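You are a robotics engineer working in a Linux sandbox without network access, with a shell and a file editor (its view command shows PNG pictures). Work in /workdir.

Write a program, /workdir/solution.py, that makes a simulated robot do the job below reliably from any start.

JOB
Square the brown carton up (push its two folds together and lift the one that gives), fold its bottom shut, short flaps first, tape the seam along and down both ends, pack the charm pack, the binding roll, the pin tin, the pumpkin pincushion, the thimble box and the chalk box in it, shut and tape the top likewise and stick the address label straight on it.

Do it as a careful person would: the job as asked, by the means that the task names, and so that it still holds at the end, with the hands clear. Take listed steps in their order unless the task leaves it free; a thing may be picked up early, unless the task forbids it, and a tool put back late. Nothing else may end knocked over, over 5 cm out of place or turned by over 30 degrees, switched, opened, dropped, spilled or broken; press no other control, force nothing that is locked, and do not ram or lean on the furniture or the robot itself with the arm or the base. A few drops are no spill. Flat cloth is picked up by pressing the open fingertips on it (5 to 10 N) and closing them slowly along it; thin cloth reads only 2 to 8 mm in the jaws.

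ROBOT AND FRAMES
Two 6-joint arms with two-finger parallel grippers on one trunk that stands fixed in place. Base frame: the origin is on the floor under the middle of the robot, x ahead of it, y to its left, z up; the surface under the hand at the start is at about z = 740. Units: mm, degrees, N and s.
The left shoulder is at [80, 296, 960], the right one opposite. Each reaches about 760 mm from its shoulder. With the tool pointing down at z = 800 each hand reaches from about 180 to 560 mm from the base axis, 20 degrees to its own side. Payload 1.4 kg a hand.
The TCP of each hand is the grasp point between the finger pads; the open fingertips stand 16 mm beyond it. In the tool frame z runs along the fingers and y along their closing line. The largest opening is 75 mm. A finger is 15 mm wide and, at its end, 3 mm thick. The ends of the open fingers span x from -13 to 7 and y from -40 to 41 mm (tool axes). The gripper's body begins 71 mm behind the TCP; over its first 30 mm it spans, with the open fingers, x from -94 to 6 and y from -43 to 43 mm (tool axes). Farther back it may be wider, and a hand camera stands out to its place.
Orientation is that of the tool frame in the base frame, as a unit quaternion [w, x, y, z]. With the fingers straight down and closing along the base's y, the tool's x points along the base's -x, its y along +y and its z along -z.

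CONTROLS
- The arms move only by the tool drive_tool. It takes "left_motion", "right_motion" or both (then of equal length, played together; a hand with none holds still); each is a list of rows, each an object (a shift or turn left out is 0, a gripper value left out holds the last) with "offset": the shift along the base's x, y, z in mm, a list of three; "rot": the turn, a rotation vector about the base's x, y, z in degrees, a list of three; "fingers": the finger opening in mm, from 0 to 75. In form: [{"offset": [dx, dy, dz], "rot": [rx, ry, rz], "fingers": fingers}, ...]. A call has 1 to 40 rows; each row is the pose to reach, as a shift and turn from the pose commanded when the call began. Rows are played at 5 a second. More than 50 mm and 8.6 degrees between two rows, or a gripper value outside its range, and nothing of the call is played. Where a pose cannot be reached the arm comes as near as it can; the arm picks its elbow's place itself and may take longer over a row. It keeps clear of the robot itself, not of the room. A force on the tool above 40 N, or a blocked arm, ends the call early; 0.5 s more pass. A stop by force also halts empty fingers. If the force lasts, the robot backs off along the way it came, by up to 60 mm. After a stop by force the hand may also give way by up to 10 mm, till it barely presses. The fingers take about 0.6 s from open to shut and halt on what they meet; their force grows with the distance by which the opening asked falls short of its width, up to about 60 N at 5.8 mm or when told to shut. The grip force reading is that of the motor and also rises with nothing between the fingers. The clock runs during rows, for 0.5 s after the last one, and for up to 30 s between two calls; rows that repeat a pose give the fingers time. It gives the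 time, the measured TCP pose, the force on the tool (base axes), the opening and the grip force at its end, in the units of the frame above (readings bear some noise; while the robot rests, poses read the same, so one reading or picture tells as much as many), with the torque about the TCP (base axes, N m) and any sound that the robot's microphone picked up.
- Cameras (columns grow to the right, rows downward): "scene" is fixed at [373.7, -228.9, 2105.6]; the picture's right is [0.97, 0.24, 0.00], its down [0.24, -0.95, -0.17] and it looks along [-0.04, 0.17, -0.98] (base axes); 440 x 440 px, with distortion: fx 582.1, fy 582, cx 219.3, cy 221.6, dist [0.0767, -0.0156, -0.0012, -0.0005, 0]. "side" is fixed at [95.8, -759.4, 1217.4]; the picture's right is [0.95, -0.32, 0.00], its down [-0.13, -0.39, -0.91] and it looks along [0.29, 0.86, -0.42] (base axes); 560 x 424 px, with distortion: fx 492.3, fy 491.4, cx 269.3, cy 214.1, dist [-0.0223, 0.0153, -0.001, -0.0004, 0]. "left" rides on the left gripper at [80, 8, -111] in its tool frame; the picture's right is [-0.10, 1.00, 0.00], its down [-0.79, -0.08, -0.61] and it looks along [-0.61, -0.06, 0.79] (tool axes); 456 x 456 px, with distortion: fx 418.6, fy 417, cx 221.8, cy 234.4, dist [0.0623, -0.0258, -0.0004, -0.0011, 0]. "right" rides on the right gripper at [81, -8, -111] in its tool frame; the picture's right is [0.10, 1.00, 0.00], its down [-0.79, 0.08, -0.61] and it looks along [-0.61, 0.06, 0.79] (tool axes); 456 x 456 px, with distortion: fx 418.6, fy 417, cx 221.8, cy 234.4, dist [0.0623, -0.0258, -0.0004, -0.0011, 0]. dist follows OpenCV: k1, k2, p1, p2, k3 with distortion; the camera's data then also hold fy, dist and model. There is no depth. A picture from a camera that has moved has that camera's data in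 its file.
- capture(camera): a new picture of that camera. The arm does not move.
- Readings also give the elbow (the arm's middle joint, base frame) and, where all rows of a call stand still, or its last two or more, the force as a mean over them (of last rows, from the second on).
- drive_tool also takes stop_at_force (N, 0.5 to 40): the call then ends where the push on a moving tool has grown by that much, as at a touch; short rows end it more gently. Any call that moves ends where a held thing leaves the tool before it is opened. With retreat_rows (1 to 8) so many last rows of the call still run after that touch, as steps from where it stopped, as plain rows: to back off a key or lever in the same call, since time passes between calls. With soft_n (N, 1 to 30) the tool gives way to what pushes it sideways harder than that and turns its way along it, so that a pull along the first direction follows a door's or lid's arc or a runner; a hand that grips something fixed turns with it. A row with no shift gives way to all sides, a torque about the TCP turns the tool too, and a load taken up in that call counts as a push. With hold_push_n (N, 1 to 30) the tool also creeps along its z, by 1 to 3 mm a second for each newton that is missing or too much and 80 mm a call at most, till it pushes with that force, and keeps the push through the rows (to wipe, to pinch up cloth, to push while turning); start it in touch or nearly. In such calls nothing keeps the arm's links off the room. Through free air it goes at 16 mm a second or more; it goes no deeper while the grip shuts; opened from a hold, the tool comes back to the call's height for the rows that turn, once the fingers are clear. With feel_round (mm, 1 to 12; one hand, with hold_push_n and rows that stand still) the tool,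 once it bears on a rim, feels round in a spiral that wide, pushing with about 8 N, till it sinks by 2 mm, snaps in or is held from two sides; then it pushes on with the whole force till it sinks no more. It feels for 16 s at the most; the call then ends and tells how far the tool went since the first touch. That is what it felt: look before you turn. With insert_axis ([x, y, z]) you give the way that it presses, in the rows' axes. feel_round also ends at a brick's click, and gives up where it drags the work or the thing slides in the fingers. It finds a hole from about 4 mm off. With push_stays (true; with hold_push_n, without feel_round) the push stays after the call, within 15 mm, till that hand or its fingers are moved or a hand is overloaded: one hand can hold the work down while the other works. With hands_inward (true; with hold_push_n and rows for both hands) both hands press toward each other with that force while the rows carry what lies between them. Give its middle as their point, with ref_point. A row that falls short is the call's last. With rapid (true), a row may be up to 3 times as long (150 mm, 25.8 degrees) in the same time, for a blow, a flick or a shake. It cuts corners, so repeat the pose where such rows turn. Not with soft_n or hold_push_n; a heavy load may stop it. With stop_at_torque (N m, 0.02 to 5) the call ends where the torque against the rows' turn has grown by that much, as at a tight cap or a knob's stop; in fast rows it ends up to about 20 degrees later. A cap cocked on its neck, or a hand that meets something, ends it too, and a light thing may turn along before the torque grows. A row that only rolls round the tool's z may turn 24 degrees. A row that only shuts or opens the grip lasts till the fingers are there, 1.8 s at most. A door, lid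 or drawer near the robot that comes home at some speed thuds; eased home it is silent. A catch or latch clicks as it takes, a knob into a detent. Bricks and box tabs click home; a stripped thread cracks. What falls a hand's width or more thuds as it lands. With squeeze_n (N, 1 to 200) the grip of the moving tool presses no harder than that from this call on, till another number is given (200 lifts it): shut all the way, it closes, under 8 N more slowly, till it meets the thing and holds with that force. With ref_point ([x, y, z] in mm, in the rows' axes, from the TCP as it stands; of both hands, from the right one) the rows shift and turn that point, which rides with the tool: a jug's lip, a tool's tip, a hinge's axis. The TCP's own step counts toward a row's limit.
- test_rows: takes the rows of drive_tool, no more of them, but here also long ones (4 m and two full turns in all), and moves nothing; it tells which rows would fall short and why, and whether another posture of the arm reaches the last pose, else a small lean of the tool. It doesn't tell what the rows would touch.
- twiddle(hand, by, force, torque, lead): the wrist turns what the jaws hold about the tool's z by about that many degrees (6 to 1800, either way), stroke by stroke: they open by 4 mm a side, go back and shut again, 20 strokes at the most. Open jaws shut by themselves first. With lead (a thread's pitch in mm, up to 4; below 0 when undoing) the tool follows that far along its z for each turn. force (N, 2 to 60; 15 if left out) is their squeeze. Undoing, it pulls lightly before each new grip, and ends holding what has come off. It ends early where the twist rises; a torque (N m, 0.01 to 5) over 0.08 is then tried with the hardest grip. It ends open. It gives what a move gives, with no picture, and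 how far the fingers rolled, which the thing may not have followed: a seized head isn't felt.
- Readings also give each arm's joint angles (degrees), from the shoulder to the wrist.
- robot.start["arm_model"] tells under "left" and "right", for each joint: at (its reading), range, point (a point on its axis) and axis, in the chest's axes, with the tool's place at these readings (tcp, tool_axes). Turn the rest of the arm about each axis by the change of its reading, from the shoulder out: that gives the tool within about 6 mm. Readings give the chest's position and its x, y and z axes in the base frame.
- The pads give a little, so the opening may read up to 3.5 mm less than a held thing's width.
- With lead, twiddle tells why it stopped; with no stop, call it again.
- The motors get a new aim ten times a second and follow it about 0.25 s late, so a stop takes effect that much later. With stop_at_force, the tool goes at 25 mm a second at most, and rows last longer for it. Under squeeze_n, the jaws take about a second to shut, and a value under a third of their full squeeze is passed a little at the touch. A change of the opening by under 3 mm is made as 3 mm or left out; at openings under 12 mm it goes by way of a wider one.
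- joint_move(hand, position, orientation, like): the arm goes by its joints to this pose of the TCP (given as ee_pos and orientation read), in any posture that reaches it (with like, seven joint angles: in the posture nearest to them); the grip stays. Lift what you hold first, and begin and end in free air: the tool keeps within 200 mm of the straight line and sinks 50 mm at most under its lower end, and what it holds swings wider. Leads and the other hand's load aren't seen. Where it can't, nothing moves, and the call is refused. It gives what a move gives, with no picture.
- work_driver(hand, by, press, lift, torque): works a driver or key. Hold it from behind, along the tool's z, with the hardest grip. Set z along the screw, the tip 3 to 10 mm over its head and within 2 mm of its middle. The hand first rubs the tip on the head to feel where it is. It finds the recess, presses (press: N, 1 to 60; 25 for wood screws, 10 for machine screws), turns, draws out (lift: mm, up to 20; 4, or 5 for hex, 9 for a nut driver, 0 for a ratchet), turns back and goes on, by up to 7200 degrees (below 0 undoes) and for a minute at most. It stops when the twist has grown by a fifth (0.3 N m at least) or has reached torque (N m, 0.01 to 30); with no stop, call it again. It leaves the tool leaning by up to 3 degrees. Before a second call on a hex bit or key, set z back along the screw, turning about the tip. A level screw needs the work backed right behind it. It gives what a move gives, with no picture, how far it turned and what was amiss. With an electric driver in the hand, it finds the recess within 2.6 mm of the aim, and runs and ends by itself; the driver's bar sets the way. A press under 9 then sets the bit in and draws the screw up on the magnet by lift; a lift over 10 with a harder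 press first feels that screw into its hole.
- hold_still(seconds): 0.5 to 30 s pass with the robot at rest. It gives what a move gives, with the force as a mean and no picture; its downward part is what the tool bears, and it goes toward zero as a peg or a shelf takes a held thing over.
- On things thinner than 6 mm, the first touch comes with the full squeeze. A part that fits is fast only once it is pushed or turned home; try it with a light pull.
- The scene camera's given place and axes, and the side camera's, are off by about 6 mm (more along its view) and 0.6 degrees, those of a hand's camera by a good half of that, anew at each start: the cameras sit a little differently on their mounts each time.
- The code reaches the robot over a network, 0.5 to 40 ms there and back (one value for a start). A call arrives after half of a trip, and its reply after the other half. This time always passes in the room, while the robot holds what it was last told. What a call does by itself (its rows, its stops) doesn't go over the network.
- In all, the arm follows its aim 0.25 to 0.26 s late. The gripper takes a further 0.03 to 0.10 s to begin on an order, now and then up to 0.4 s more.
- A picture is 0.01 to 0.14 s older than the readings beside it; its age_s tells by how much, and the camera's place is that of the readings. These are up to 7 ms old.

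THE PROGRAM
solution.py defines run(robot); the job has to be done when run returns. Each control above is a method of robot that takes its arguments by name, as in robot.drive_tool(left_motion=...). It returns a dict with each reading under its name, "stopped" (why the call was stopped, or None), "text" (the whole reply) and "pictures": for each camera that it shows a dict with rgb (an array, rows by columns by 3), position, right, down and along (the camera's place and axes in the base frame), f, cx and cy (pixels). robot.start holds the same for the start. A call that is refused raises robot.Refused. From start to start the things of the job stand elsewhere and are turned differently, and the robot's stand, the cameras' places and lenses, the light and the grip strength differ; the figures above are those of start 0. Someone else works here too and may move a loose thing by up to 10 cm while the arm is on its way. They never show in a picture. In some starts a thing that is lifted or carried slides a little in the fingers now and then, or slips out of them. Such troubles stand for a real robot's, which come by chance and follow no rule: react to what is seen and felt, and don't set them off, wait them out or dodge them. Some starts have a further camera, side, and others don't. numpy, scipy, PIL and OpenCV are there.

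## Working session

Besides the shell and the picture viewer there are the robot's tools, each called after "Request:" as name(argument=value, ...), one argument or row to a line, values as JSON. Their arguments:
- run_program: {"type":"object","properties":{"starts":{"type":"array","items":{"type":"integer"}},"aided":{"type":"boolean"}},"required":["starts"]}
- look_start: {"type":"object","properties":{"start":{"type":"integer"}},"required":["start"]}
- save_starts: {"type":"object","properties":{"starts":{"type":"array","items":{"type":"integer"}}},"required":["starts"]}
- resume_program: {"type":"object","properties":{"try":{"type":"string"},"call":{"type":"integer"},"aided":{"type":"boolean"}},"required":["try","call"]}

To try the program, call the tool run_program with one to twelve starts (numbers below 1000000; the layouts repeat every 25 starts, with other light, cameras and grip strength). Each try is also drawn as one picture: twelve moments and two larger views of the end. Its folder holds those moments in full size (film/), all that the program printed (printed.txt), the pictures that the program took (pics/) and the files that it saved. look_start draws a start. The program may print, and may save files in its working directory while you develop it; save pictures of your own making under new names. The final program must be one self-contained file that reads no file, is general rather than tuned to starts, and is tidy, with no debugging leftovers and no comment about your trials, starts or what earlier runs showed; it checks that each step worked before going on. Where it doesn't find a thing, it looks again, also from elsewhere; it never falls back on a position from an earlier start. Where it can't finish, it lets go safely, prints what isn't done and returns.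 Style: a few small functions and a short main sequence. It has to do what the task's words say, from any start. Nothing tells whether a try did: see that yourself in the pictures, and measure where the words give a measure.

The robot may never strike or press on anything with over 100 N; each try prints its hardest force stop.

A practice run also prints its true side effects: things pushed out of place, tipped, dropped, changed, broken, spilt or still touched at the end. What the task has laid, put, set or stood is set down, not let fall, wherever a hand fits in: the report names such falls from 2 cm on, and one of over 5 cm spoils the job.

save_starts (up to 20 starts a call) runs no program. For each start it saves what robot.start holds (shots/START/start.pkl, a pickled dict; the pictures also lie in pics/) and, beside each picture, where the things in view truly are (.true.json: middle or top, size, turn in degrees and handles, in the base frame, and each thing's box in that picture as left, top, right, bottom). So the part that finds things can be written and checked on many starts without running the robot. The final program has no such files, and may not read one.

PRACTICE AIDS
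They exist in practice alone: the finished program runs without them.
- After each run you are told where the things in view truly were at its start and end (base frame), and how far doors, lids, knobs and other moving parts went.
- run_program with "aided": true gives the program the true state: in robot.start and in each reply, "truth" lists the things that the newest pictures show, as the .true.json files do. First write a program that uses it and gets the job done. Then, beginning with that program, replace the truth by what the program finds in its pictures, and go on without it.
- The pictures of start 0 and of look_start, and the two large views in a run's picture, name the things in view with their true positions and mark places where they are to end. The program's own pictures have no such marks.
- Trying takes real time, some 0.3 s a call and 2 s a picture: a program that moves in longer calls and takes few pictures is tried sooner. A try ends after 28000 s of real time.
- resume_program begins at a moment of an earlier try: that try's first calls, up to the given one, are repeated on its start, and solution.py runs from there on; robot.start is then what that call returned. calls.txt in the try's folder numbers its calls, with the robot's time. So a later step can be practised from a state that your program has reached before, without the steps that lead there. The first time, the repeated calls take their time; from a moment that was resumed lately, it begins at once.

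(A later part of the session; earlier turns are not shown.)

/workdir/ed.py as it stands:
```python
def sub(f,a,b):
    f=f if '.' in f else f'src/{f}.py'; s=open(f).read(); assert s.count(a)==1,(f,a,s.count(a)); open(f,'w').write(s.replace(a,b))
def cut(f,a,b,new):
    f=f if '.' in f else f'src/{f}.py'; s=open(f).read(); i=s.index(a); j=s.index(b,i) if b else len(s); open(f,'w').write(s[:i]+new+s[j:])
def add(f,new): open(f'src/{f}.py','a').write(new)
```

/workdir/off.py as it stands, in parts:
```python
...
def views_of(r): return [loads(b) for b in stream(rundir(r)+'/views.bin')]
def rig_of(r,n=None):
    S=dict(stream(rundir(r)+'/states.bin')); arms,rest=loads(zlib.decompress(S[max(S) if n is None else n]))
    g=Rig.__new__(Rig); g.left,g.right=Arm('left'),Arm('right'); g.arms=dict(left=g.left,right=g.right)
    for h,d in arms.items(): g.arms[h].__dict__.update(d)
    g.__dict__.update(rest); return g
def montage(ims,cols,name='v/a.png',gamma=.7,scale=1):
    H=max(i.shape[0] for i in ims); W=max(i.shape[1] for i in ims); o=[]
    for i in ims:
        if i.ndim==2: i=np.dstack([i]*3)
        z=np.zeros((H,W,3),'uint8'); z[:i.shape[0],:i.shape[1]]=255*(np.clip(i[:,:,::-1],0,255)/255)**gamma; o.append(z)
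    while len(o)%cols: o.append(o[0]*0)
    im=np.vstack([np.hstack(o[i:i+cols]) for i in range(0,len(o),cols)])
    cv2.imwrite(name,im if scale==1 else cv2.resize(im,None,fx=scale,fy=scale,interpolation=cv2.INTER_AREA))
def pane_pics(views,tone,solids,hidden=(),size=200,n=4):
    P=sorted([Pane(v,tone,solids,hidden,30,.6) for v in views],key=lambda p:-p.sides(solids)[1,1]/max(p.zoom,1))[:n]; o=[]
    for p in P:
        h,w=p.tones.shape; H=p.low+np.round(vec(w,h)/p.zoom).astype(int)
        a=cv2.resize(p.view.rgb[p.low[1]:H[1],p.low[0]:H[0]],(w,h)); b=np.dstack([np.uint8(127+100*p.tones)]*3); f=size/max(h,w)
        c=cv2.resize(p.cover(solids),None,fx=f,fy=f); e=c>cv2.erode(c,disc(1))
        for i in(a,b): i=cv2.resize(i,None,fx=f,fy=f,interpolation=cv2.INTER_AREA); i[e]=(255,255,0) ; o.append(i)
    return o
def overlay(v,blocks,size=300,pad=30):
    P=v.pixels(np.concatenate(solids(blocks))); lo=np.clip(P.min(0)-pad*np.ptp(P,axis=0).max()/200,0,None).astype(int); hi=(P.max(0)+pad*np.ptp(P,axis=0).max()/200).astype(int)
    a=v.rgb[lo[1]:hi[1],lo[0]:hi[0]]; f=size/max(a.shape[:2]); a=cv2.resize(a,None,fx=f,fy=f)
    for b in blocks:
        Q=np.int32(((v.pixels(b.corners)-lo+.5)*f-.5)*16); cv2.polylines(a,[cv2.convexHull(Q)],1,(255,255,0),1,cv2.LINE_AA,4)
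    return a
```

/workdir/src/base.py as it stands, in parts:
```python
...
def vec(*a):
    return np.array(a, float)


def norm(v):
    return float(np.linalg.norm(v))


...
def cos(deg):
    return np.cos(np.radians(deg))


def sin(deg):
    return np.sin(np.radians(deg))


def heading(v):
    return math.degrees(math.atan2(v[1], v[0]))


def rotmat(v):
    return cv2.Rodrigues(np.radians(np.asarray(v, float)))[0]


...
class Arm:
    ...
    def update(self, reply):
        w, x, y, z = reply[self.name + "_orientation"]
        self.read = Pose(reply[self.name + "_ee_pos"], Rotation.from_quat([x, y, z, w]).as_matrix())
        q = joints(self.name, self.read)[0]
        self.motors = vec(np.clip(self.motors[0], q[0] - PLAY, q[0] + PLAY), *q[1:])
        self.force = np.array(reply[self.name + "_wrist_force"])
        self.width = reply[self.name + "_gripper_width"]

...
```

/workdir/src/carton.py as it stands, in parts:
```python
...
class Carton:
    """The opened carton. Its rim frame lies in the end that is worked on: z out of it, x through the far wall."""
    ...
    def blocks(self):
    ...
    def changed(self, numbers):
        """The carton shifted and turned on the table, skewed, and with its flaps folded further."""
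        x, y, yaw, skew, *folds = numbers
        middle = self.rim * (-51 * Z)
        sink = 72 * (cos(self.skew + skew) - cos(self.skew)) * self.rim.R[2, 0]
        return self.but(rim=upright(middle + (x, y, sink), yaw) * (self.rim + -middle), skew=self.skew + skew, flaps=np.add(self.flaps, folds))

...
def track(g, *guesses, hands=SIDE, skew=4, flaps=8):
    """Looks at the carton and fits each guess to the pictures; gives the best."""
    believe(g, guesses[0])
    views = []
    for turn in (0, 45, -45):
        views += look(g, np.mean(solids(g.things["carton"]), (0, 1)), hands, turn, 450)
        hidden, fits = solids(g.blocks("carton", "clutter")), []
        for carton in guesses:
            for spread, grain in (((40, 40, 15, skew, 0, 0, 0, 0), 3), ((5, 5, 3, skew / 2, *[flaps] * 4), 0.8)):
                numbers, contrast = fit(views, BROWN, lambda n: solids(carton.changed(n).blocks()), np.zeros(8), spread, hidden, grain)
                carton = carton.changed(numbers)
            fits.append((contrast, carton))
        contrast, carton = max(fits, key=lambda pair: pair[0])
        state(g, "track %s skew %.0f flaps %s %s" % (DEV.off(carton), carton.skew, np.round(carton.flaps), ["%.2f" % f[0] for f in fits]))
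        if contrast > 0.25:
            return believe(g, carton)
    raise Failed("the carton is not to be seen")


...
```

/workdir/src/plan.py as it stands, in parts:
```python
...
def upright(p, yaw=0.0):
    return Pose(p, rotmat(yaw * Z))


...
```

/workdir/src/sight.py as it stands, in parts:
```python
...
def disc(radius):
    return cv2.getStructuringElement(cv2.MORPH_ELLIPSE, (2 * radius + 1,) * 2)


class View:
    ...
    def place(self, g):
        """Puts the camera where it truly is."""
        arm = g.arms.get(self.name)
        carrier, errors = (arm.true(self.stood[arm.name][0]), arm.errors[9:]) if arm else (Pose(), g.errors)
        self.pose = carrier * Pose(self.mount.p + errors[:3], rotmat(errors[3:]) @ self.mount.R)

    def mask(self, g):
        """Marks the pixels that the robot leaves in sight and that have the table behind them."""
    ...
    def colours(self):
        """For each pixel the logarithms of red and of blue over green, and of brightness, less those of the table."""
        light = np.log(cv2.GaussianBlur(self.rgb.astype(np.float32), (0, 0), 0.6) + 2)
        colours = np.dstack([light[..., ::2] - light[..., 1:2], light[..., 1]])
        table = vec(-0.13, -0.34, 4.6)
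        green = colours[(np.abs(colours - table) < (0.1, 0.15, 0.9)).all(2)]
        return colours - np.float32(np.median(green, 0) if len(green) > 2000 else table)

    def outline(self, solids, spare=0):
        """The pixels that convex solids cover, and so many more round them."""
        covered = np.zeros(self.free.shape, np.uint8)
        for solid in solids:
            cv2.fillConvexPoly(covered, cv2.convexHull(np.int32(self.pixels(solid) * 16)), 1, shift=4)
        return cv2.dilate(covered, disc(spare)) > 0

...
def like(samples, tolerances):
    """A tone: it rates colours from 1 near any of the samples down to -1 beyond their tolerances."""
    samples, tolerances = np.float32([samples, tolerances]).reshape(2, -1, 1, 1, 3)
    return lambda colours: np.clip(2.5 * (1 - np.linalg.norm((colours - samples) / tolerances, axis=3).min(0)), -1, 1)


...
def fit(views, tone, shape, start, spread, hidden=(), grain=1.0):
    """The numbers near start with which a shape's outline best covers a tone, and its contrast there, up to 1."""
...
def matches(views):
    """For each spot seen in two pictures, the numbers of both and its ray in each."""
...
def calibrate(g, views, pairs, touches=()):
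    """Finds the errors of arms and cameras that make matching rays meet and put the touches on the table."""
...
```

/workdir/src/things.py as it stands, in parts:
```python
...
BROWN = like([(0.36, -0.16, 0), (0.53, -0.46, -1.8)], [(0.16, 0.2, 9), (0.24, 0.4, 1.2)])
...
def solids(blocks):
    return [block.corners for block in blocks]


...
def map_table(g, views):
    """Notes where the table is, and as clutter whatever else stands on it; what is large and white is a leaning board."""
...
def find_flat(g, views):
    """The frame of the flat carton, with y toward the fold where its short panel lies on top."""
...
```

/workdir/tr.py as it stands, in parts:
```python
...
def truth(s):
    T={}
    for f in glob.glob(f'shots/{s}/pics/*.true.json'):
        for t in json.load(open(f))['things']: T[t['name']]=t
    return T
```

View /workdir/v/a.png

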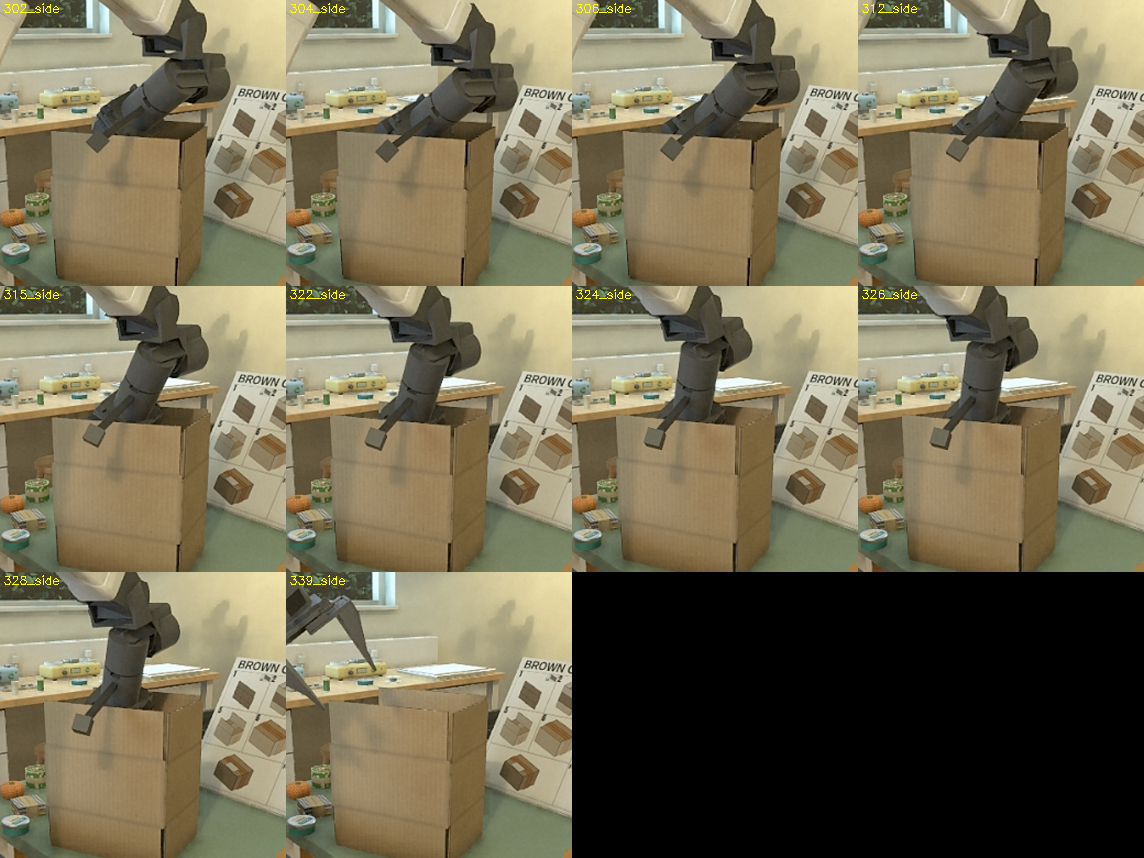

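```bash
cd /workdir; cat src/sight.py; python3 - <<'E'
exec(open('/workdir/off.py').read())
g=rig_of('080_3'); V=views_of('080_3')
montage([overlay(v,g.carton.blocks(),330) for v in V]+pane_pics(V,BROWN,solids(g.carton.blocks()),size=330)[1::2],3)
E
```

```text
# ---------------------------------------------------------------- pictures

def disc(radius):
    return cv2.getStructuringElement(cv2.MORPH_ELLIPSE, (2 * radius + 1,) * 2)


class View:
    """A picture, with where its camera and the arms stood."""

    def __init__(self, g, name):
        if name in SIDE:
            g.wait(0.5)
        picture = g.robot.capture(camera=name)["pictures"][name]
        self.name, self.rgb = name, np.asarray(picture["rgb"], np.uint8)
        self.lens = np.array([[picture["f"], 0, picture["cx"]], [0, picture.get("fy", picture["f"]), picture["cy"]], [0, 0, 1]])
        self.dist = np.array(picture.get("dist", np.zeros(5)), float)
        axes_given = Rotation.from_matrix(np.column_stack([picture[k] for k in ("right", "down", "along")]))
        self.mount = (g.arms[name].read.inv() if name in SIDE else Pose()) * Pose(picture["position"], axes_given.as_matrix())
        self.stood = {hand: (arm.q, arm.width) for hand, arm in g.arms.items()}
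        self.place(g)
        self.mask(g)

    def place(self, g):
        """Puts the camera where it truly is."""
        arm = g.arms.get(self.name)
        carrier, errors = (arm.true(self.stood[arm.name][0]), arm.errors[9:]) if arm else (Pose(), g.errors)
        self.pose = carrier * Pose(self.mount.p + errors[:3], rotmat(errors[3:]) @ self.mount.R)

    def mask(self, g):
        """Marks the pixels that the robot leaves in sight and that have the table behind them."""
        free = np.ones(self.rgb.shape[:2], np.uint8)
        if g.table is not None:
            rays = (self.rays(np.dstack(np.indices(free.shape)[::-1])) @ self.pose.R.T).reshape(*free.shape, 3)
            ground = self.pose.p + rays * (TABLE - self.pose.p[2]) / np.minimum(rays[..., 2:], -0.01)
            free = cv2.remap(g.table, np.float32((ground - GRID[0, 0])[..., 1::-1] / 4), None, cv2.INTER_NEAREST)
        for hand, (q, width) in self.stood.items():
            points, radii = arm_balls(g.arms[hand], g.arms[hand].true(q), width)
            for pixel, radius, depth in zip(self.pixels(points), radii, (points - self.pose.p) @ self.pose.R[:, 2]):
                if depth > radius + 25:
                    spare = 4 if hand == self.name else 15
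                    cv2.circle(free, pixel.astype(int), int(self.lens[0, 0] * (radius + spare) / depth), 0, -1)
        self.free = free > 0
        if self.name in SIDE:
            self.free[int(0.84 * len(free)):] = False

    def pixels(self, points):
        p = (np.asarray(points, float) - self.pose.p) @ self.pose.R
        xy = np.clip(p[..., :2] / np.maximum(p[..., 2:], 1), -20, 20)
        r = np.minimum((xy * xy).sum(-1, keepdims=True), 1)
        k1, k2, p1, p2, k3 = self.dist
        xy = xy * (1 + r * (k1 + r * (k2 + r * k3)) + 2 * xy @ vec([p2], [p1])) + r * vec(p2, p1)
        return xy * self.lens.diagonal()[:2] + self.lens[:2, 2]

    def rays(self, pixels):
        """Directions through pixels, in the camera's axes."""
        xy = cv2.undistortPoints(np.asarray(pixels, float).reshape(-1, 1, 2), self.lens, self.dist).reshape(-1, 2)
        rays = np.column_stack([xy, np.ones(len(xy))])
        return rays / np.linalg.norm(rays, axis=1, keepdims=True)

    def colours(self):
        """For each pixel the logarithms of red and of blue over green, and of brightness, less those of the table."""
        light = np.log(cv2.GaussianBlur(self.rgb.astype(np.float32), (0, 0), 0.6) + 2)
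        colours = np.dstack([light[..., ::2] - light[..., 1:2], light[..., 1]])
        table = vec(-0.13, -0.34, 4.6)
        green = colours[(np.abs(colours - table) < (0.1, 0.15, 0.9)).all(2)]
        return colours - np.float32(np.median(green, 0) if len(green) > 2000 else table)

    def outline(self, solids, spare=0):
        """The pixels that convex solids cover, and so many more round them."""
        covered = np.zeros(self.free.shape, np.uint8)
        for solid in solids:
            cv2.fillConvexPoly(covered, cv2.convexHull(np.int32(self.pixels(solid) * 16)), 1, shift=4)
        return cv2.dilate(covered, disc(spare)) > 0

    def sample(self, image, points):
        """What an image laid over this picture holds at a grid of points."""
        return cv2.remap(image.astype(np.float32), self.pixels(points).astype(np.float32), None, cv2.INTER_LINEAR)

    def shows(self, points, hidden, spare=1):
        """Which of a grid of points are in sight past the robot and some solids."""
        return self.sample(self.free & ~self.outline(hidden, spare), points)


def look(g, point, hands=SIDE, turn=0, distance=380):
    """Pictures of a point from above and from the hands, each from its own side or from so many degrees further round."""
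    views = []
    for hand in hands:
        arm, surroundings = g.arms[hand], (g.blocks(), (), partner(g, hand))
        lens, sight = vec(80, 0, -111), vec(-sin(30), 0, cos(30))
        wanted = rotmat((heading(point - shoulder(hand)) + turn - 12 * SIDE[hand]) * Z) @ vec(cos(48), 0, -sin(48))

        def rate(pose):
            nearer = distance - norm(pose * lens - point)
            yield 25 - 16 * norm(pose.R @ sight - wanted) - nearer / 15 - norm(joints(hand, pose)[0] - arm.motors) / 40
            yield room(arm, pose, 75, *surroundings)

        options = [Pose(point - R @ (far * sight + lens), R) for far in range(distance, 280, -50) for R in attitudes(hand, point, range(20, 96, 15))]
        travel(g, hand, best(options, rate)[0], None if len(arm.held) else 75)
        views.append(View(g, hand))
        arm.idle = True
    return [View(g, "scene")] + views


def like(samples, tolerances):
    """A tone: it rates colours from 1 near any of the samples down to -1 beyond their tolerances."""
    samples, tolerances = np.float32([samples, tolerances]).reshape(2, -1, 1, 1, 3)
    return lambda colours: np.clip(2.5 * (1 - np.linalg.norm((colours - samples) / tolerances, axis=3).min(0)), -1, 1)


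GRID = np.dstack([*np.mgrid[100:1000:4.0, -900:500:4.0], np.full((225, 350), TABLE)])  # the table's plane


def spot(views, tone, shape, height, yaws, hidden=(), within=True):
    """Where on the table a shape stands out best in a tone, as x, y and yaw, and how well, up to 1."""
    total, count = -0.3, 0.3
    for view in views:
        shown = view.shows(GRID + height * Z, hidden)
        total, count = total + shown * tone(view.sample(view.colours, GRID + height * Z)), count + shown
    ratings = []
    for yaw in yaws:
        stamp = np.zeros((111, 111), np.float32)
        for solid in shape((0, 0, yaw)):
            cv2.fillConvexPoly(stamp, cv2.convexHull(np.int32(solid[:, 1::-1] / 4 + 55.5)), 1)
        ring = cv2.dilate(stamp, disc(4)) - cv2.dilate(stamp, disc(1))
        ratings.append(np.where(within, cv2.filter2D(total / count, -1, stamp / stamp.sum() - ring / ring.sum()) / 2, -1))
    k, i, j = np.unravel_index(np.argmax(ratings), np.shape(ratings))
    return vec(*GRID[i, j, :2], yaws[k]), ratings[k][i, j]


class Pane:
    """The part of a picture round some solids, as a tone at an even scale."""

    def __init__(self, view, tone, solids, hidden, margin, grain):
        points = np.concatenate(solids)
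        size = max(100, (points.mean(0) - view.pose.p) @ view.pose.R[:, 2]) / view.lens[0, 0]
        pixels, end = view.pixels(points), np.array(view.free.shape[::-1])
        self.low = np.clip(pixels.min(0) - margin / size, 0, end - 4).astype(int)
        high = np.clip(pixels.max(0) + margin / size, self.low + 4, end).astype(int)
        self.view, self.zoom = view, size / grain
        tones = (tone(view.colours) * (view.free & ~view.outline(hidden, 1)))[self.low[1]:high[1], self.low[0]:high[0]]
        self.tones = cv2.resize(np.float32(tones), None, fx=self.zoom, fy=self.zoom)

    def cover(self, solids):
        covered = np.zeros(self.tones.shape, np.uint8)
        for corners in np.int32(((self.view.pixels(solids) - self.low + 0.5) * self.zoom - 0.5) * 16):
            cv2.fillConvexPoly(covered, cv2.convexHull(corners), 1, shift=4)
        return covered

    def score(self, solids):
        covered = self.cover(solids)
        return cv2.mean(self.tones, covered)[0] * cv2.countNonZero(covered)

    def sides(self, solids):
        """The sum and the count of the tones seen just inside an outline, and of those just outside it."""
        covered = self.cover(solids)
        bands = [self.tones[band] for band in (covered > cv2.erode(covered, disc(5)), covered < cv2.dilate(covered, disc(5)))]
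        return np.array([(band.sum(), np.count_nonzero(band)) for band in bands])


def fit(views, tone, shape, start, spread, hidden=(), grain=1.0):
    """The numbers near start with which a shape's outline best covers a tone, and its contrast there, up to 1."""
    start, spread = np.array(start, float), np.array(spread, float)
    panes = [Pane(view, tone, shape(start), hidden, 25 + 3 * spread[0], grain) for view in views]
    panes = sorted(panes, key=lambda pane: -pane.sides(shape(start))[1, 1] / max(pane.zoom, 1))[:4]
    rng, middle, scatter = np.random.default_rng(0), np.zeros(len(start)), np.eye(len(start))
    for _ in range(10 + 3 * np.count_nonzero(spread)):
        steps = rng.multivariate_normal(0 * middle, scatter, 24)
        scores = [sum(pane.score(solids) for pane in panes) - 5 * x @ x for x in middle + steps for solids in [shape(start + x * spread)]]
        steps = steps[np.argsort(scores)[-6:]]
        middle, scatter = middle + steps.mean(0), 0.6 * scatter + 0.4 * steps.T @ steps / 6
    numbers = start + middle * spread
    sums, counts = sum(pane.sides(shape(numbers)) for pane in panes).T
    return numbers, sums / (counts + 50) @ (0.5, -0.5)


# ---------------------------------------------------------------- calibration

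SURVEY = {
    "left": ((-25, 0, 135, 70, 40, 5), (10, 30, 85, 80, 35, 25), (30, -25, 150, 10, 75, 95), (20, 10, 80, 65, 80, 80),
             (40, -20, 105, 75, 100, 25), (25, 5, 130, -15, 90, -100), (45, -10, 150, -10, 125, -95), (25, 30, 60, 80, 95, -90)),
    "right": ((0, 30, 95, 75, 40, 40), (-25, -5, 135, 35, 35, 65), (10, -15, 125, 30, 100, 95), (50, -25, 110, 75, 95, 60),
              (30, 20, 115, 15, 145, -80), (20, 0, 145, -20, 130, -95), (30, -20, 130, 30, 85, -80), (-20, 25, 60, 70, 75, -100))}


def features(view):
    """Rays to the distinct spots of a picture, and their descriptors."""
    grey = cv2.cvtColor(view.rgb, cv2.COLOR_RGB2GRAY)
    sift = cv2.SIFT_create(contrastThreshold=0.012 * grey.mean() / 100)
    spots, codes = sift.detectAndCompute(grey, view.free.astype(np.uint8))
    if len(spots) < 3:
        return np.tile(Z, (3, 1)), np.zeros((3, 128))
    return view.rays(np.array([s.pt for s in spots]) - 0.25), np.sqrt(codes / codes.sum(1, keepdims=True))


def matches(views):
    """For each spot seen in two pictures, the numbers of both and its ray in each."""
    found = []
    for (i, (rays, codes)), (j, (others, theirs)) in itertools.combinations(enumerate(map(features, views)), 2):
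        apart = cdist(codes, theirs)
        nearest, (first, second) = apart.argmin(1), np.sort(apart, 1)[:, :2].T
        good = np.flatnonzero((first < np.minimum(0.75 * second, 0.5)) & (apart.argmin(0)[nearest] == np.arange(len(codes))))
        found += [((i, j), (rays[k], others[nearest[k]])) for k in good if len(good) >= 4]
    if len(found) < 50:
        raise Failed("the cameras show too little to calibrate the arms")
    return [np.array(column) for column in zip(*found)]


def calibrate(g, views, pairs, touches=()):
    """Finds the errors of arms and cameras that make matching rays meet and put the touches on the table."""
    numbers, rays = pairs
    spread = np.array(([0.7] * 3 + [3] * 3 + [15] * 3 + [3] * 3 + [0.3] * 3) * 2 + [6] * 3 + [0.5] * 3)

    def misses(errors):
        g.left.errors, g.right.errors, g.errors = np.split(errors, [15, 30])
        for view in views:
            view.place(g)
        p, R = (np.array(a)[numbers] for a in zip(*((v.pose.p, v.pose.R) for v in views)))
        d = np.einsum("nkij,nkj->nki", R, rays)
        normals = np.cross(p[:, 1:] - p[:, :1], d)
        heights = [lowest(arm.true(q), 0) - TABLE for arm, q in touches]
        return np.append(420 * (normals[:, 0] * d[:, 1]).sum(1) / np.linalg.norm(normals, axis=(1, 2)), heights)

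    errors = np.concatenate([g.left.errors, g.right.errors, g.errors])
    for scale in (2, 1, 1) if touches else (40, 40, 20, 20, 10, 10, 5, 5, 3, 2, 2, 1, 1):
        miss = misses(errors)
        slopes = np.column_stack([(misses(errors + step) - miss) / 0.01 for step in 0.01 * np.eye(36)])
        weights = np.where(np.arange(len(miss)) < len(rays), (scale + miss ** 2 / scale) ** -2, 1)
        errors = errors - np.linalg.solve(slopes.T * weights @ slopes + np.diag(spread ** -2), slopes.T * weights @ miss + errors / spread ** 2)
    agreeing = (np.abs(misses(errors)) < 1).sum()
    for view in views:
        view.mask(g)
    for arm in g.arms.values():
        arm.goal = arm.true(joints(arm.name, arm.aim)[0])
    return agreeing


def survey(g):
    """Pictures from above and from many postures of both arms."""
    g.play({hand: [(arm.pose + 40 * Z, 0 * Z), (PARK[hand], 0 * Z)] for hand, arm in g.arms.items()}, dict(left=75, right=75))
    views = [View(g, "scene")]
    for postures in zip(*SURVEY.values()):
        g.play({hand: [(forward(hand, q)[0], 0 * Z)] for hand, q in zip(SURVEY, postures)})
        views += [View(g, hand) for hand in SIDE]
    return views
```

View /workdir/v/a.png

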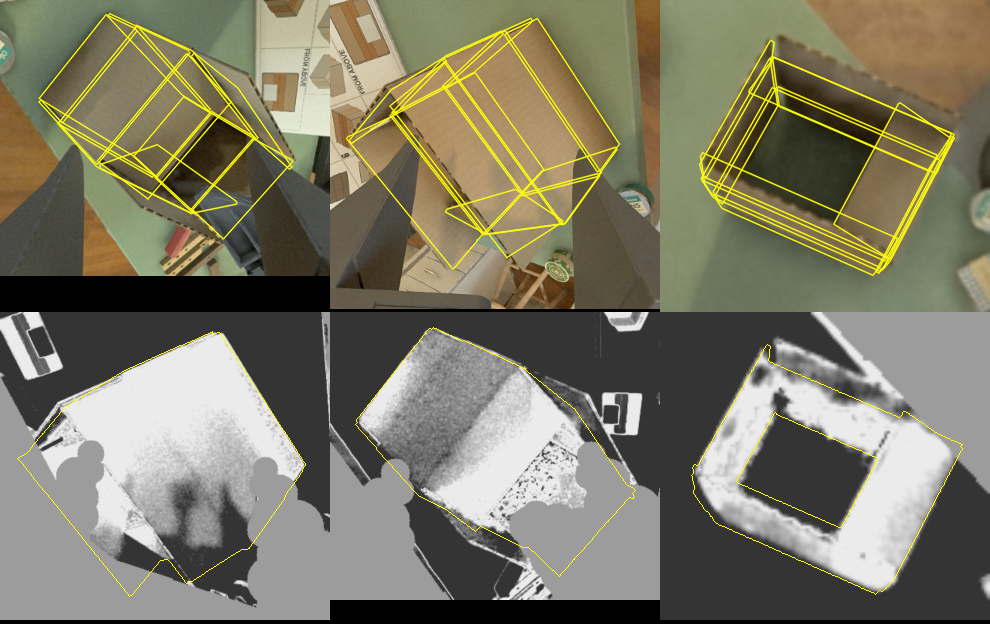

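```bash
cd /workdir; cat src/things.py
```

```text
# ---------------------------------------------------------------- the things on the table

BROWN = like([(0.36, -0.16, 0), (0.53, -0.46, -1.8)], [(0.16, 0.2, 9), (0.24, 0.4, 1.2)])
RED = like((1.1, 0.1, 0), (0.62, 0.3, 9))
SLATE = like((0.11, 0.3, -0.8), (0.13, 0.22, 1.0))
WHITE = like((0.17, 0.17, 0.65), (0.17, 0.25, 0.7))
PALETTE = dict(table=(0, 0.02, -0.1), teal=(-0.36, 0.06, -0.1), green=(0, -0.45, -0.3), grey=(0.12, 0.23, -0.1),
               white=(0.19, 0.13, 0.5), tan=(0.28, -0.14, 0), purple=(0.46, 0.58, -0.8), pink=(0.5, 0.11, 0),
               orange=(0.66, -0.46, -0.2), red=(1.15, 0.14, -0.9))
REACH = np.any([np.linalg.norm((GRID - shoulder(hand))[..., :2], axis=2) < 800 for hand in SIDE], axis=0)
ROUND = np.array([(cos(a), sin(a), z) for z in (-1, 1) for a in range(0, 360, 30)])
SQUARE = np.tile(CUBE, (3, 1))
PLUMP = np.array([(r * cos(a), r * sin(a), z) for r, z in ((0.65, -1), (1, -0.5), (1, 0.25), (0.6, 0.85)) for a in range(0, 360, 30)])
GOODS = {  # form, size, and the percentages of its colours
    "pumpkin pincushion": (PLUMP, (51, 51, 32), dict(orange=92, green=4, tan=4)),
    "chalk box": (CUBE, (66, 42, 20), dict(white=54, pink=23, red=23)),
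    "thimble box": (CUBE, (36, 36, 32), dict(purple=40, white=38, grey=14, table=8)),
    "binding roll": (ROUND, (52, 52, 38), dict(green=44, tan=40, table=13, white=3)),
    "charm pack": (CUBE, (55, 55, 24), dict(tan=48, grey=31, white=21)),
    "pin tin": (ROUND, (50, 50, 21), dict(white=48, table=21, grey=19, teal=12))}


def placed(numbers):
    """The frame on the table at an x, a y and a yaw."""
    return upright((*numbers[:2], TABLE), numbers[2])


def part(form, centre, size):
    return form * np.array(size) / 2 + centre


def rigid(*parts):
    """The shape of a thing that is made of these convex parts."""
    return lambda numbers: placed(numbers) * np.array(parts)


FLAT = rigid(part(CUBE, (0, 70, 3), (242, 200, 6)), part(CUBE, (0, -70, 10), (242, 200, 5)), part(CUBE, (0, 0, 4), (234, 338, 6)))
GUN = rigid(part(SQUARE, (-90.5, -17, 29), (127, 22, 30)), part(ROUND, (34, 10, 54), (72, 72, 2)))
LABEL = rigid(part(CUBE, (0, 0, 75), (90, 56, 0.4)))
BULK = dict(  # the centres and sizes of the blocks that each thing fills
    carton=[((0, 0, 6), (242, 340, 12))],
    gun=[((-90, -17, 29), (128, 24, 30)), ((34, 10, 29), (108, 80, 58)), ((34, 10, 29), (80, 108, 58)), ((117, -22, 28), (76, 82, 56))],
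    label=[((37.5, 0, 38), (118, 120, 76)), ((0, 0, 75), (90, 56, 2))],
    **{name: [(size[2] / 2 * Z, size)] for name, (_, size, _) in GOODS.items()})


def bulk(name, frame):
    return [Block(frame * Pose(centre), size) for centre, size in BULK[name]]


def note(g, name, frame):
    g.frames[name], g.things[name] = frame, bulk(name, frame)
    g.homes.setdefault(name, frame)
    return frame


def solids(blocks):
    return [block.corners for block in blocks]


def filled(colours):
    """The tone of anything but bare table, with each edge halfway up its blur."""
    apart = np.linalg.norm((colours - np.float32((0, 0.01, -0.1))) / np.float32((0.085, 0.16, 1.6)), axis=2)
    tones = np.clip(2.5 * (apart / np.maximum(1, 0.42 * cv2.dilate(apart, disc(3))) - 1), -1, 1)
    return cv2.morphologyEx(tones, cv2.MORPH_CLOSE, disc(2))


def likeness(views, mix, height, radius, hidden):
    """For each place on the table, how well the colours round it match a mix, up to 1."""
    shares = 1e-3
    for view in views:
        colours = view.sample(view.colours, GRID + height * Z).reshape(-1, 3)
        nearest = cdist(colours, list(PALETTE.values()), "sqeuclidean", w=(1, 1, 0.02)).argmin(1).reshape(GRID.shape[:2])
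        shares = shares + np.eye(len(PALETTE))[nearest] * view.shows(GRID + height * Z, hidden)[..., None]
    shares = np.abs(cv2.filter2D(shares, -1, disc(radius // 4)))
    return np.sqrt(shares / shares.sum(2, keepdims=True)) @ np.sqrt([mix.get(colour, 0) / 100 for colour in PALETTE])


def map_table(g, views):
    """Notes where the table is, and as clutter whatever else stands on it; what is large and white is a leaning board."""
    bare, white, seen = False, False, False
    for view in views:
        bare |= view.sample(view.free & (filled(view.colours) < 0), GRID) > 0.5
        white |= view.sample(view.free & (WHITE(view.colours) > 0), GRID) > 0.5
        seen |= view.shows(GRID, solids(g.blocks("clutter") + BODY[2:3]), 4) > 0.99
    wide = cv2.morphologyEx(np.uint8(bare), cv2.MORPH_OPEN, disc(2))
    _, numbers, stats, _ = cv2.connectedComponentsWithStats(wide)
    g.table = cv2.fillConvexPoly(0 * wide, cv2.convexHull(cv2.findNonZero(wide * (stats[numbers, 4] > 500))), 1)
    lumps = cv2.morphologyEx((seen & ~bare) * cv2.erode(g.table, disc(2)), cv2.MORPH_OPEN, disc(2))
    _, numbers, stats, _ = cv2.connectedComponentsWithStats(lumps)
    boards = lumps * (np.bincount(numbers.ravel(), white.ravel()) > 500 + 0.5 * stats[:, 4])[numbers]
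    heights = np.where(boards, np.minimum(np.cumsum(boards, 0) // 8 + 1, 5) * 56, 40 * lumps)
    g.things["clutter"] = []
    for height in np.unique(heights)[1:]:
        level = cv2.morphologyEx(np.uint8(heights == height), cv2.MORPH_OPEN, disc(2))
        for contour in cv2.findContours(level, cv2.RETR_EXTERNAL, cv2.CHAIN_APPROX_SIMPLE)[0]:
            centre, size, yaw = cv2.minAreaRect(np.float32(GRID[contour[..., 1], contour[..., 0], :2]))
            g.things["clutter"].append(Block(placed((*centre, yaw)) + height / 2 * Z, (*size, height)))


def find(g, views, name, tone, shape, height, yaws, within=True):
    """The x, y and yaw of a thing, or None if the pictures do not show it."""
    hidden = solids(g.blocks(name, "clutter"))
    numbers, rating = spot(views, tone, shape, height, yaws, hidden, g.table & REACH & within)
    numbers, contrast = fit(views, tone, shape, numbers, (6, 6, 8 * (len(yaws) > 1)), hidden, 0.6)
    log(name, numbers, "%.2f %.2f" % (rating, contrast))
    return numbers if rating > 0.2 and contrast > 0.15 else None


def find_flat(g, views):
    """The frame of the flat carton, with y toward the fold where its short panel lies on top."""
    numbers = find(g, views, "carton", BROWN, FLAT, 8, range(-90, 90, 6))
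    if numbers is not None:
        slots = np.array([[(x, y + d, 10) for x in (-105, -85, -65, 65, 85, 105) for y in (30, -30)] for d in range(-6, 7)])
        darkest = views[0].sample(views[0].colours[..., 2], placed(numbers) * slots).min(0).reshape(-1, 2).mean(0)
        return note(g, "carton", placed(numbers + 180 * Z * darkest.argmin()))


def find_gun(g, views):
    """The frame of the tape gun, with x from its handle to its roller."""
    numbers = find(g, views, "gun", RED, GUN, 48, range(0, 360, 8))
    if numbers is not None:
        return note(g, "gun", placed(numbers))


def find_label(g, views):
    """The frame under the label, with x from its free end onto the feeder."""
    likely = likeness(views, dict(grey=50, white=50), 75, 50, solids(g.blocks("label", "clutter"))) > 0.75
    numbers = find(g, views, "label", WHITE, LABEL, 75, range(0, 180, 8), likely)
    if numbers is not None:
        ends = placed(numbers) * np.array([[(x, y, 75) for x in (70, -70)] for y in range(-50, 51, 10)])
        slate = sum(view.sample(SLATE(view.colours) * view.free, ends).sum(0) for view in views)
        return note(g, "label", placed(numbers + 180 * Z * slate.argmax()))


def find_good(g, views, name):
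    """The frame under one of the goods."""
    form, size, mix = GOODS[name]
    likely = likeness(views, mix, 16, 26, solids(g.blocks(*GOODS, "clutter"))) * (g.table & REACH)
    yaws = range(0, 180, 10) if form is CUBE else (0,)
    numbers = find(g, views, name, filled, rigid(part(form, size[2] / 2 * Z, size)), size[2] / 2, yaws, likely > max(0.85, likely.max() - 0.03))
    if numbers is not None:
        return note(g, name, placed(numbers))


FINDERS = dict(carton=find_flat, gun=find_gun, label=find_label, **{name: functools.partial(find_good, name=name) for name in GOODS})


def take_stock(g, views):
    """Notes the frames of all things, with None for those that the pictures do not show."""
    map_table(g, views)
    g.homes = {}
    g.frames = {name: finder(g, views) for name, finder in FINDERS.items()}
    map_table(g, views)


def locate(g, name, hands=SIDE):
    """Looks for a thing where it was last seen, then from other sides and all over the table; gives its frame."""
    table = GRID[g.table & REACH > 0]
    last = table.mean(0) if g.frames[name] is None else g.frames[name].p
    views = []
    for point, turn in [(last, 0), (last, 40), *((vec(table[:, 0].min() + 200, y, TABLE), 0) for y in (200, -100, -400))]:
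        views += look(g, point, SIDE if views else hands, turn)
        frame = FINDERS[name](g, views)
        if frame is not None:
            return frame
    raise Failed(f"the {name} is not to be seen")


def on_table(g, points):
    i, j = np.int32((points - GRID[0, 0])[:, :2].T / 4 + 0.5)
    return g.table[i.clip(0, len(GRID) - 1), j.clip(0, GRID.shape[1] - 1)].all()


def clearance(g, blocks, brink=0):
    """For each place, the mm to the nearest block, or to so far beyond the table's edge."""
    free = cv2.dilate(g.table, disc(brink // 4))
    for solid in solids(blocks):
        cv2.fillConvexPoly(free, cv2.convexHull(np.int32((solid - GRID[0, 0])[:, 1::-1] / 4 + 0.5)), 0)
    return 4 * cv2.distanceTransform(free, cv2.DIST_L2, 5)


def away(point):
    """For each place, the mm along the table to a point."""
    return np.linalg.norm(GRID[..., :2] - point[:2], axis=2)


def touch_table(g, hand):
    """Sets a hand's fingertips on a free place of the table; gives the arm and its joint angles there."""
    arm = g.arms[hand]
    handy = np.minimum(clearance(g, g.blocks()), 60) - np.abs(away(shoulder(hand)) - 390) / 6 - np.abs(GRID[..., 1]) / 20
    place = GRID.reshape(-1, 3)[handy.argmax()]
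    pose, _ = best((tip(place, R) for R in attitudes(hand, place, (10, 25, 40))), lambda p: [room(arm, p, 0, g.blocks())])
    travel(g, hand, pose + 60 * Z, 0)
    g.move(**{hand: pose + 20 * Z})
    hanging = arm.lag[2]
    for depth in range(-10, 40, 5):
        g.move(speed=25, **{hand: pose + -depth * Z})
        if arm.lag[2] < hanging - 12:
            touch = arm, arm.q
            g.move(**{hand: pose + 100 * Z})
            travel(g, hand, PARK[hand], 75)
            return touch
    raise Failed(f"the {hand} hand does not feel the table")


def get_ready(g):
    """Calibrates the arms and the cameras, and finds the things."""
    views = survey(g)
    pairs = matches(views)
    calibrate(g, views, pairs)
    take_stock(g, views)
    g.play({hand: [(PARK[hand], 0 * Z)] for hand in SIDE})
    calibrate(g, views, pairs, [touch_table(g, hand) for hand in SIDE])
    take_stock(g, views)
```

```bash
cd /workdir; cat > tone.py <<'E'
exec(open('/workdir/off.py').read())
def true_carton(T):
    """standing, bottom up, from truth"""
    t=T.get('brown carton')
    if not t or abs(t['tilt']-90)>3 or abs(t['centre'][2]-861)>3: return None
    now=lambda *ns:next((T[n]['now'] for n in ('brown carton '+m for m in ns) if n in T),None)
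    w=now('left wall','right wall')
    if w is None: return None
    sk=w-90; yaw=t['yaw']+90; p=vec(*t['centre'][:2],912)+rotmat(yaw*Z)@(72*vec(cos(sk),sin(sk),0))
    return Carton(upright(p,yaw),sk,[now(n+' bottom flap') or 0 for n in('back','left','front','right')])
def groups(r):
    V=views_of(r); cur=[]
    for v in V:
        if cur and v.n-cur[-1].n>7: cur=[]
        cur.append(v)
        if v.name=='scene':
            T={}
            for u in cur: T.update(u.truth)
            c=true_carton(T)
            if c and len(cur)>1: yield cur[-1:]+cur[:-1],c
            cur=[]
if __name__=='__main__':
  ims=[]
  for r in ('079_0','079_3','079_10','073_2'):
    G=list(groups(r)); print(r,len(G))
    for cam in ('scene','left','right'):
        H=np.zeros((2,200,200))
        for views,c in G:
            for v in views:
                if v.name!=cam: continue
                m=v.outline(solids(c.blocks())).astype('uint8')
                for k,sel in enumerate((cv2.erode(m,disc(4))>0,(cv2.dilate(m,disc(25))>0)&(cv2.dilate(m,disc(6))==0))):
                    C=v.colours[sel&v.free]; H[k]+=np.histogram2d(C[:,1],C[:,0],200,((-.9,.7),(-.5,1.1)))[0]
        L=np.log1p(H); L=255*L/L.max(axis=(1,2),keepdims=True).clip(1)
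        im=np.dstack([L[0],L[1],0*L[0]])[::-1].astype('uint8').copy(); im[87,:]=80; im[:,62]=80; im[:,87::25]|=40; im[12::25]|=40; ims.append(im)
  montage(ims,6,gamma=1)
E
python3 tone.py
```

```text
079_0 6
079_3 11
079_10 7
073_2 1
```

View /workdir/v/a.png

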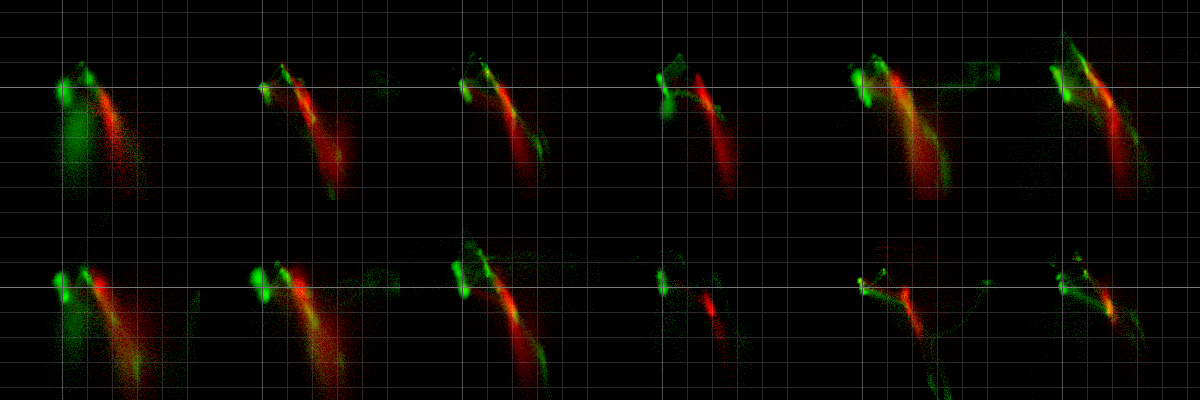

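```bash
cd /workdir; cat > /tmp/t2.py <<'E'
__name__='x'
exec(open('/workdir/tone.py').read())
def CARD(colours):
    warmth = colours[..., 0] + 0.45 * colours[..., 1]
    return np.minimum(3 - np.abs(warmth - 0.32) / 0.06, np.maximum(2.4 - 20 * colours[..., 1], -0.3)).clip(-1, 1)
def fitc(g,views,carton,tone,skew=4,flaps=8):
    hidden=solids(g.blocks("carton", "clutter"))
    for spread, grain in (((40, 40, 15, skew, 0, 0, 0, 0), 3), ((5, 5, 3, skew / 2, *[flaps] * 4), 0.8)):
        numbers, contrast = fit(views, tone, lambda n: solids(carton.changed(n).blocks()), np.zeros(8), spread, hidden, grain)
        carton = carton.changed(numbers)
    return carton,contrast
for r in sys.argv[1:]:
    for views,c in list(groups(r))[:5]:
        g=rig_of(r,views[0].n); s=c.changed((15,-12,4,-c.skew/2,3,-4,2,5)); o=[]
        for tone in (BROWN,CARD):
            f,k=fitc(g,views,s,tone)
            o.append('%s y%.0f s%.0f %s %.2f'%(np.int32(np.round(f.rim.p-c.rim.p))[:2],heading(f.rim.R[:,0])-heading(c.rim.R[:,0]),f.skew-c.skew,np.int32(np.subtract(f.flaps,c.flaps)),k))
        print(r,re.sub(' +',' ',' | '.join(o)))
E
(python3 /tmp/t2.py 079_0 079_10 080_3 > /tmp/a1 &  python3 /tmp/t2.py 079_3 073_2 070_2 > /tmp/a2; wait); cat /tmp/a1 /tmp/a2
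```

```text
079_0 [-2 5] y-0 s1 [3 1 0 1] 0.52 | [-1 0] y0 s-3 [-59 -3 1 4] 0.35
079_0 [-2 5] y1 s-0 [ 0 0 -1 1] 0.46 | [-3 4] y1 s-1 [-44 0 -2 0] 0.38
079_0 [-4 5] y0 s0 [1 0 0 2] 0.40 | [-4 3] y1 s-1 [ 0 -1 0 1] 0.40
079_0 [-4 5] y0 s0 [0 1 0 2] 0.51 | [-5 5] y-0 s1 [-1 0 0 0] 0.53
079_0 [-6 5] y-1 s0 [ 0 15 0 0] 0.48 | [-7 4] y-0 s-0 [0 5 0 0] 0.52
079_10 [-1 0] y0 s-1 [ 2 -1 0 17] 0.40 | [-2 0] y0 s-2 [-45 -1 0 -12] 0.45
079_10 [-2 1] y-0 s-1 [1 0 1 3] 0.44 | [-3 1] y0 s-0 [0 0 0 0] 0.47
079_10 [-3 -1] y-1 s1 [1 0 2 2] 0.44 | [-3 0] y-0 s0 [ 1 0 1 -1] 0.46
079_10 [-2 -1] y-0 s-3 [ 0 -1 0 21] 0.45 | [-4 1] y0 s-1 [0 0 1 2] 0.51
079_10 [-2 -3] y-1 s-4 [ 0 -2 0 9] 0.44 | [-4 1] y-0 s0 [0 0 0 0] 0.51
080_3 [-5 -2] y1 s-1 [ 9 -4 39 5] 0.30 | [-6 0] y-0 s1 [ 0 -2 1 1] 0.50
079_3 [-5 -2] y-1 s-0 [0 0 2 7] 0.37 | [-5 -2] y-0 s-0 [ 0 -1 0 1] 0.48
079_3 [-7 1] y0 s-1 [0 1 1 7] 0.43 | [-7 2] y1 s-0 [ 0 0 0 -3] 0.47
079_3 [-8 2] y0 s-1 [ 0 1 1 15] 0.45 | [-7 2] y0 s-0 [0 0 0 0] 0.50
079_3 [-7 1] y-0 s-1 [-1 0 3 17] 0.39 | [-7 1] y-0 s-1 [-1 -1 2 3] 0.49
079_3 [-6 -2] y-1 s-0 [ 0 4 40 1] 0.24 | [-7 -1] y-2 s-1 [-1 1 2 0] 0.50
073_2 [-8 -6] y-1 s-2 [1 3 4 0] 0.50 | [-9 -5] y-1 s-1 [0 4 3 0] 0.52
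070_2 [-7 -7] y-1 s-0 [0 0 2 7] 0.47 | [-8 -6] y-1 s-0 [-1 0 2 0] 0.50
070_2 [-8 -6] y0 s-1 [-1 12 3 14] 0.44 | [-9 -6] y-0 s-1 [-2 11 3 11] 0.48
070_2 [-11 -5] y-1 s0 [-5 8 6 14] 0.36 | [-10 -5] y-1 s-0 [-4 2 5 6] 0.37
070_2 [-9 -5] y0 s-1 [ 0 4 35 2] 0.40 | [-9 -5] y-0 s-1 [ 0 7 35 9] 0.40
```

```bash
cd /workdir; python3 - <<'E'
from ed import *
sub('things','BROWN = like([(0.36, -0.16, 0), (0.53, -0.46, -1.8)], [(0.16, 0.2, 9), (0.24, 0.4, 1.2)])\n','')
sub('things','def likeness(','''def card(colours):
    """The tone of brown card, from its dark inside to its grey sheen."""
    warmth = colours[..., 0] + 0.45 * colours[..., 1]
    return np.min([3 - np.abs(warmth - 0.32) / 0.06, 2.6 - 20 * colours[..., 1] - 5 * colours[..., 2].clip(0.2, None) + 1], axis=0).clip(-1, 1)


def likeness(''')
sub('things','"carton", BROWN,','"carton", card,')
sub('carton','fit(views, BROWN,','fit(views, card,')
sub('carton','flaps=np.add(self.flaps, folds))','flaps=np.add(self.flaps, folds).clip(-8, 95))')
cut('sight','def like(','GRID =','''def like(sample, tolerances):
    """A tone: it rates colours from 1 near a sample down to -1 beyond the tolerances."""
    return lambda colours: np.clip(2.5 * (1 - np.linalg.norm((colours - np.float32(sample)) / np.float32(tolerances), axis=2)), -1, 1)


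''')
s=open('/tmp/t2.py').read()
s=s.replace('for tone in (BROWN,CARD)','for tone in (card,)')
open('/tmp/t2.py','w').write(s)
E
cat > /tmp/t3.py <<'E'
exec(open('/workdir/off.py').read())
def log(*a): print(*a,end=' ')
for r in '057_0 057_1 057_3 057_7 057_15 057_22 079_10'.split():
    try: g=rig_of(r,50 if r>'07' else None)
    except Exception as e: print(r,e); continue
    V=views_of(r)[:17]
    if r<'07':
        g.table=None; g.things={}; g.frames={}; g.homes={}
        for a in g.arms.values(): a.aim=a.read
        calibrate(g,V,matches(V)); map_table(g,V)
    else:
        for v in V: v.place(g)
    for v in V: v.mask(g)
    print(r,end=' '); f=find_flat(g,V); t=V[0].truth.get('brown carton'); print(np.round(f*vec(0,70,0)),round(heading(f.R[:,0]),1),t and (t['centre'],t['yaw']+90))
E
(python3 /tmp/t2.py 079_0 079_10 080_3 079_3 > /tmp/a1 &  python3 /tmp/t3.py > /tmp/a2 2>&1; wait); cat /tmp/a1 /tmp/a2
```

```text
079_0 [-2 4] y0 s0 [-7 0 0 1] 0.45
079_0 [-2 5] y1 s-0 [-7 0 -8 0] 0.40
079_0 [-4 3] y1 s-1 [0 0 0 1] 0.41
079_0 [-6 5] y-0 s1 [ 0 14 0 0] 0.50
079_0 [-7 4] y-1 s-0 [-1 5 0 0] 0.52
079_10 [-4 2] y0 s-0 [-8 0 0 0] 0.54
079_10 [-3 1] y0 s0 [0 0 0 1] 0.48
079_10 [-3 0] y-1 s0 [1 0 0 0] 0.53
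079_10 [-4 1] y0 s-0 [0 0 1 2] 0.51
079_10 [-2 2] y1 s0 [11 0 0 0] 0.48
080_3 [-6 0] y-0 s0 [ 0 -2 1 1] 0.51
079_3 [-5 -2] y-0 s0 [ 0 -1 0 1] 0.50
079_3 [-8 2] y0 s-0 [ 0 0 0 -2] 0.48
079_3 [-7 2] y1 s-1 [0 0 0 1] 0.51
079_3 [-7 1] y-0 s-1 [-1 -1 2 9] 0.49
079_3 [-7 -1] y-1 s-1 [-1 -5 2 1] 0.52
057_0 carton [339.6 -93.6   0.5] 0.89 0.40 [339. -24. 740.] 0.5 ([348.0, -25.0, 742.0], 0.0)
057_1 carton [522.5 -62.1  67.5] 0.90 0.24 [458. -35. 740.] 67.5 ([464.0, -28.0, 742.0], 68.0)
057_3 carton [ 495.6 -241.2    0.2] 0.88 0.43 [ 495. -171.  740.] 0.2 ([498.0, -175.0, 742.0], 0.0)
057_7 carton [333.7 -82.    9.8] 0.83 0.34 [322. -13. 740.] 9.8 ([327.0, -8.0, 742.0], 9.0)
057_15 carton [ 430.4 -344.8   -0.3] 0.82 0.48 [ 431. -275.  740.] -0.3 ([438.0, -274.0, 742.0], 0.0)
057_22 carton [ 480.  -269.6    1.6] 0.75 0.49 [ 478. -200.  740.] 1.6 ([488.0, -194.0, 742.0], 1.0)
079_10 carton [ 440.4 -229.7    8.8] 0.79 0.27 [ 430. -160.  740.] 8.8 ([431.0, -158.0, 742.0], 9.0)
```

```bash
cd /workdir; python3 - <<'E'
__name__='x'
exec(open('/workdir/tone.py').read())
o=[]
for r in ('079_0','079_10'):
    views,c=next(groups(r)); g=rig_of(r,views[0].n)
    o+=pane_pics(views,card,solids(c.blocks()),solids(g.blocks('carton','clutter')),size=220)
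montage(o,6)
E
```

```text
(no output)
```

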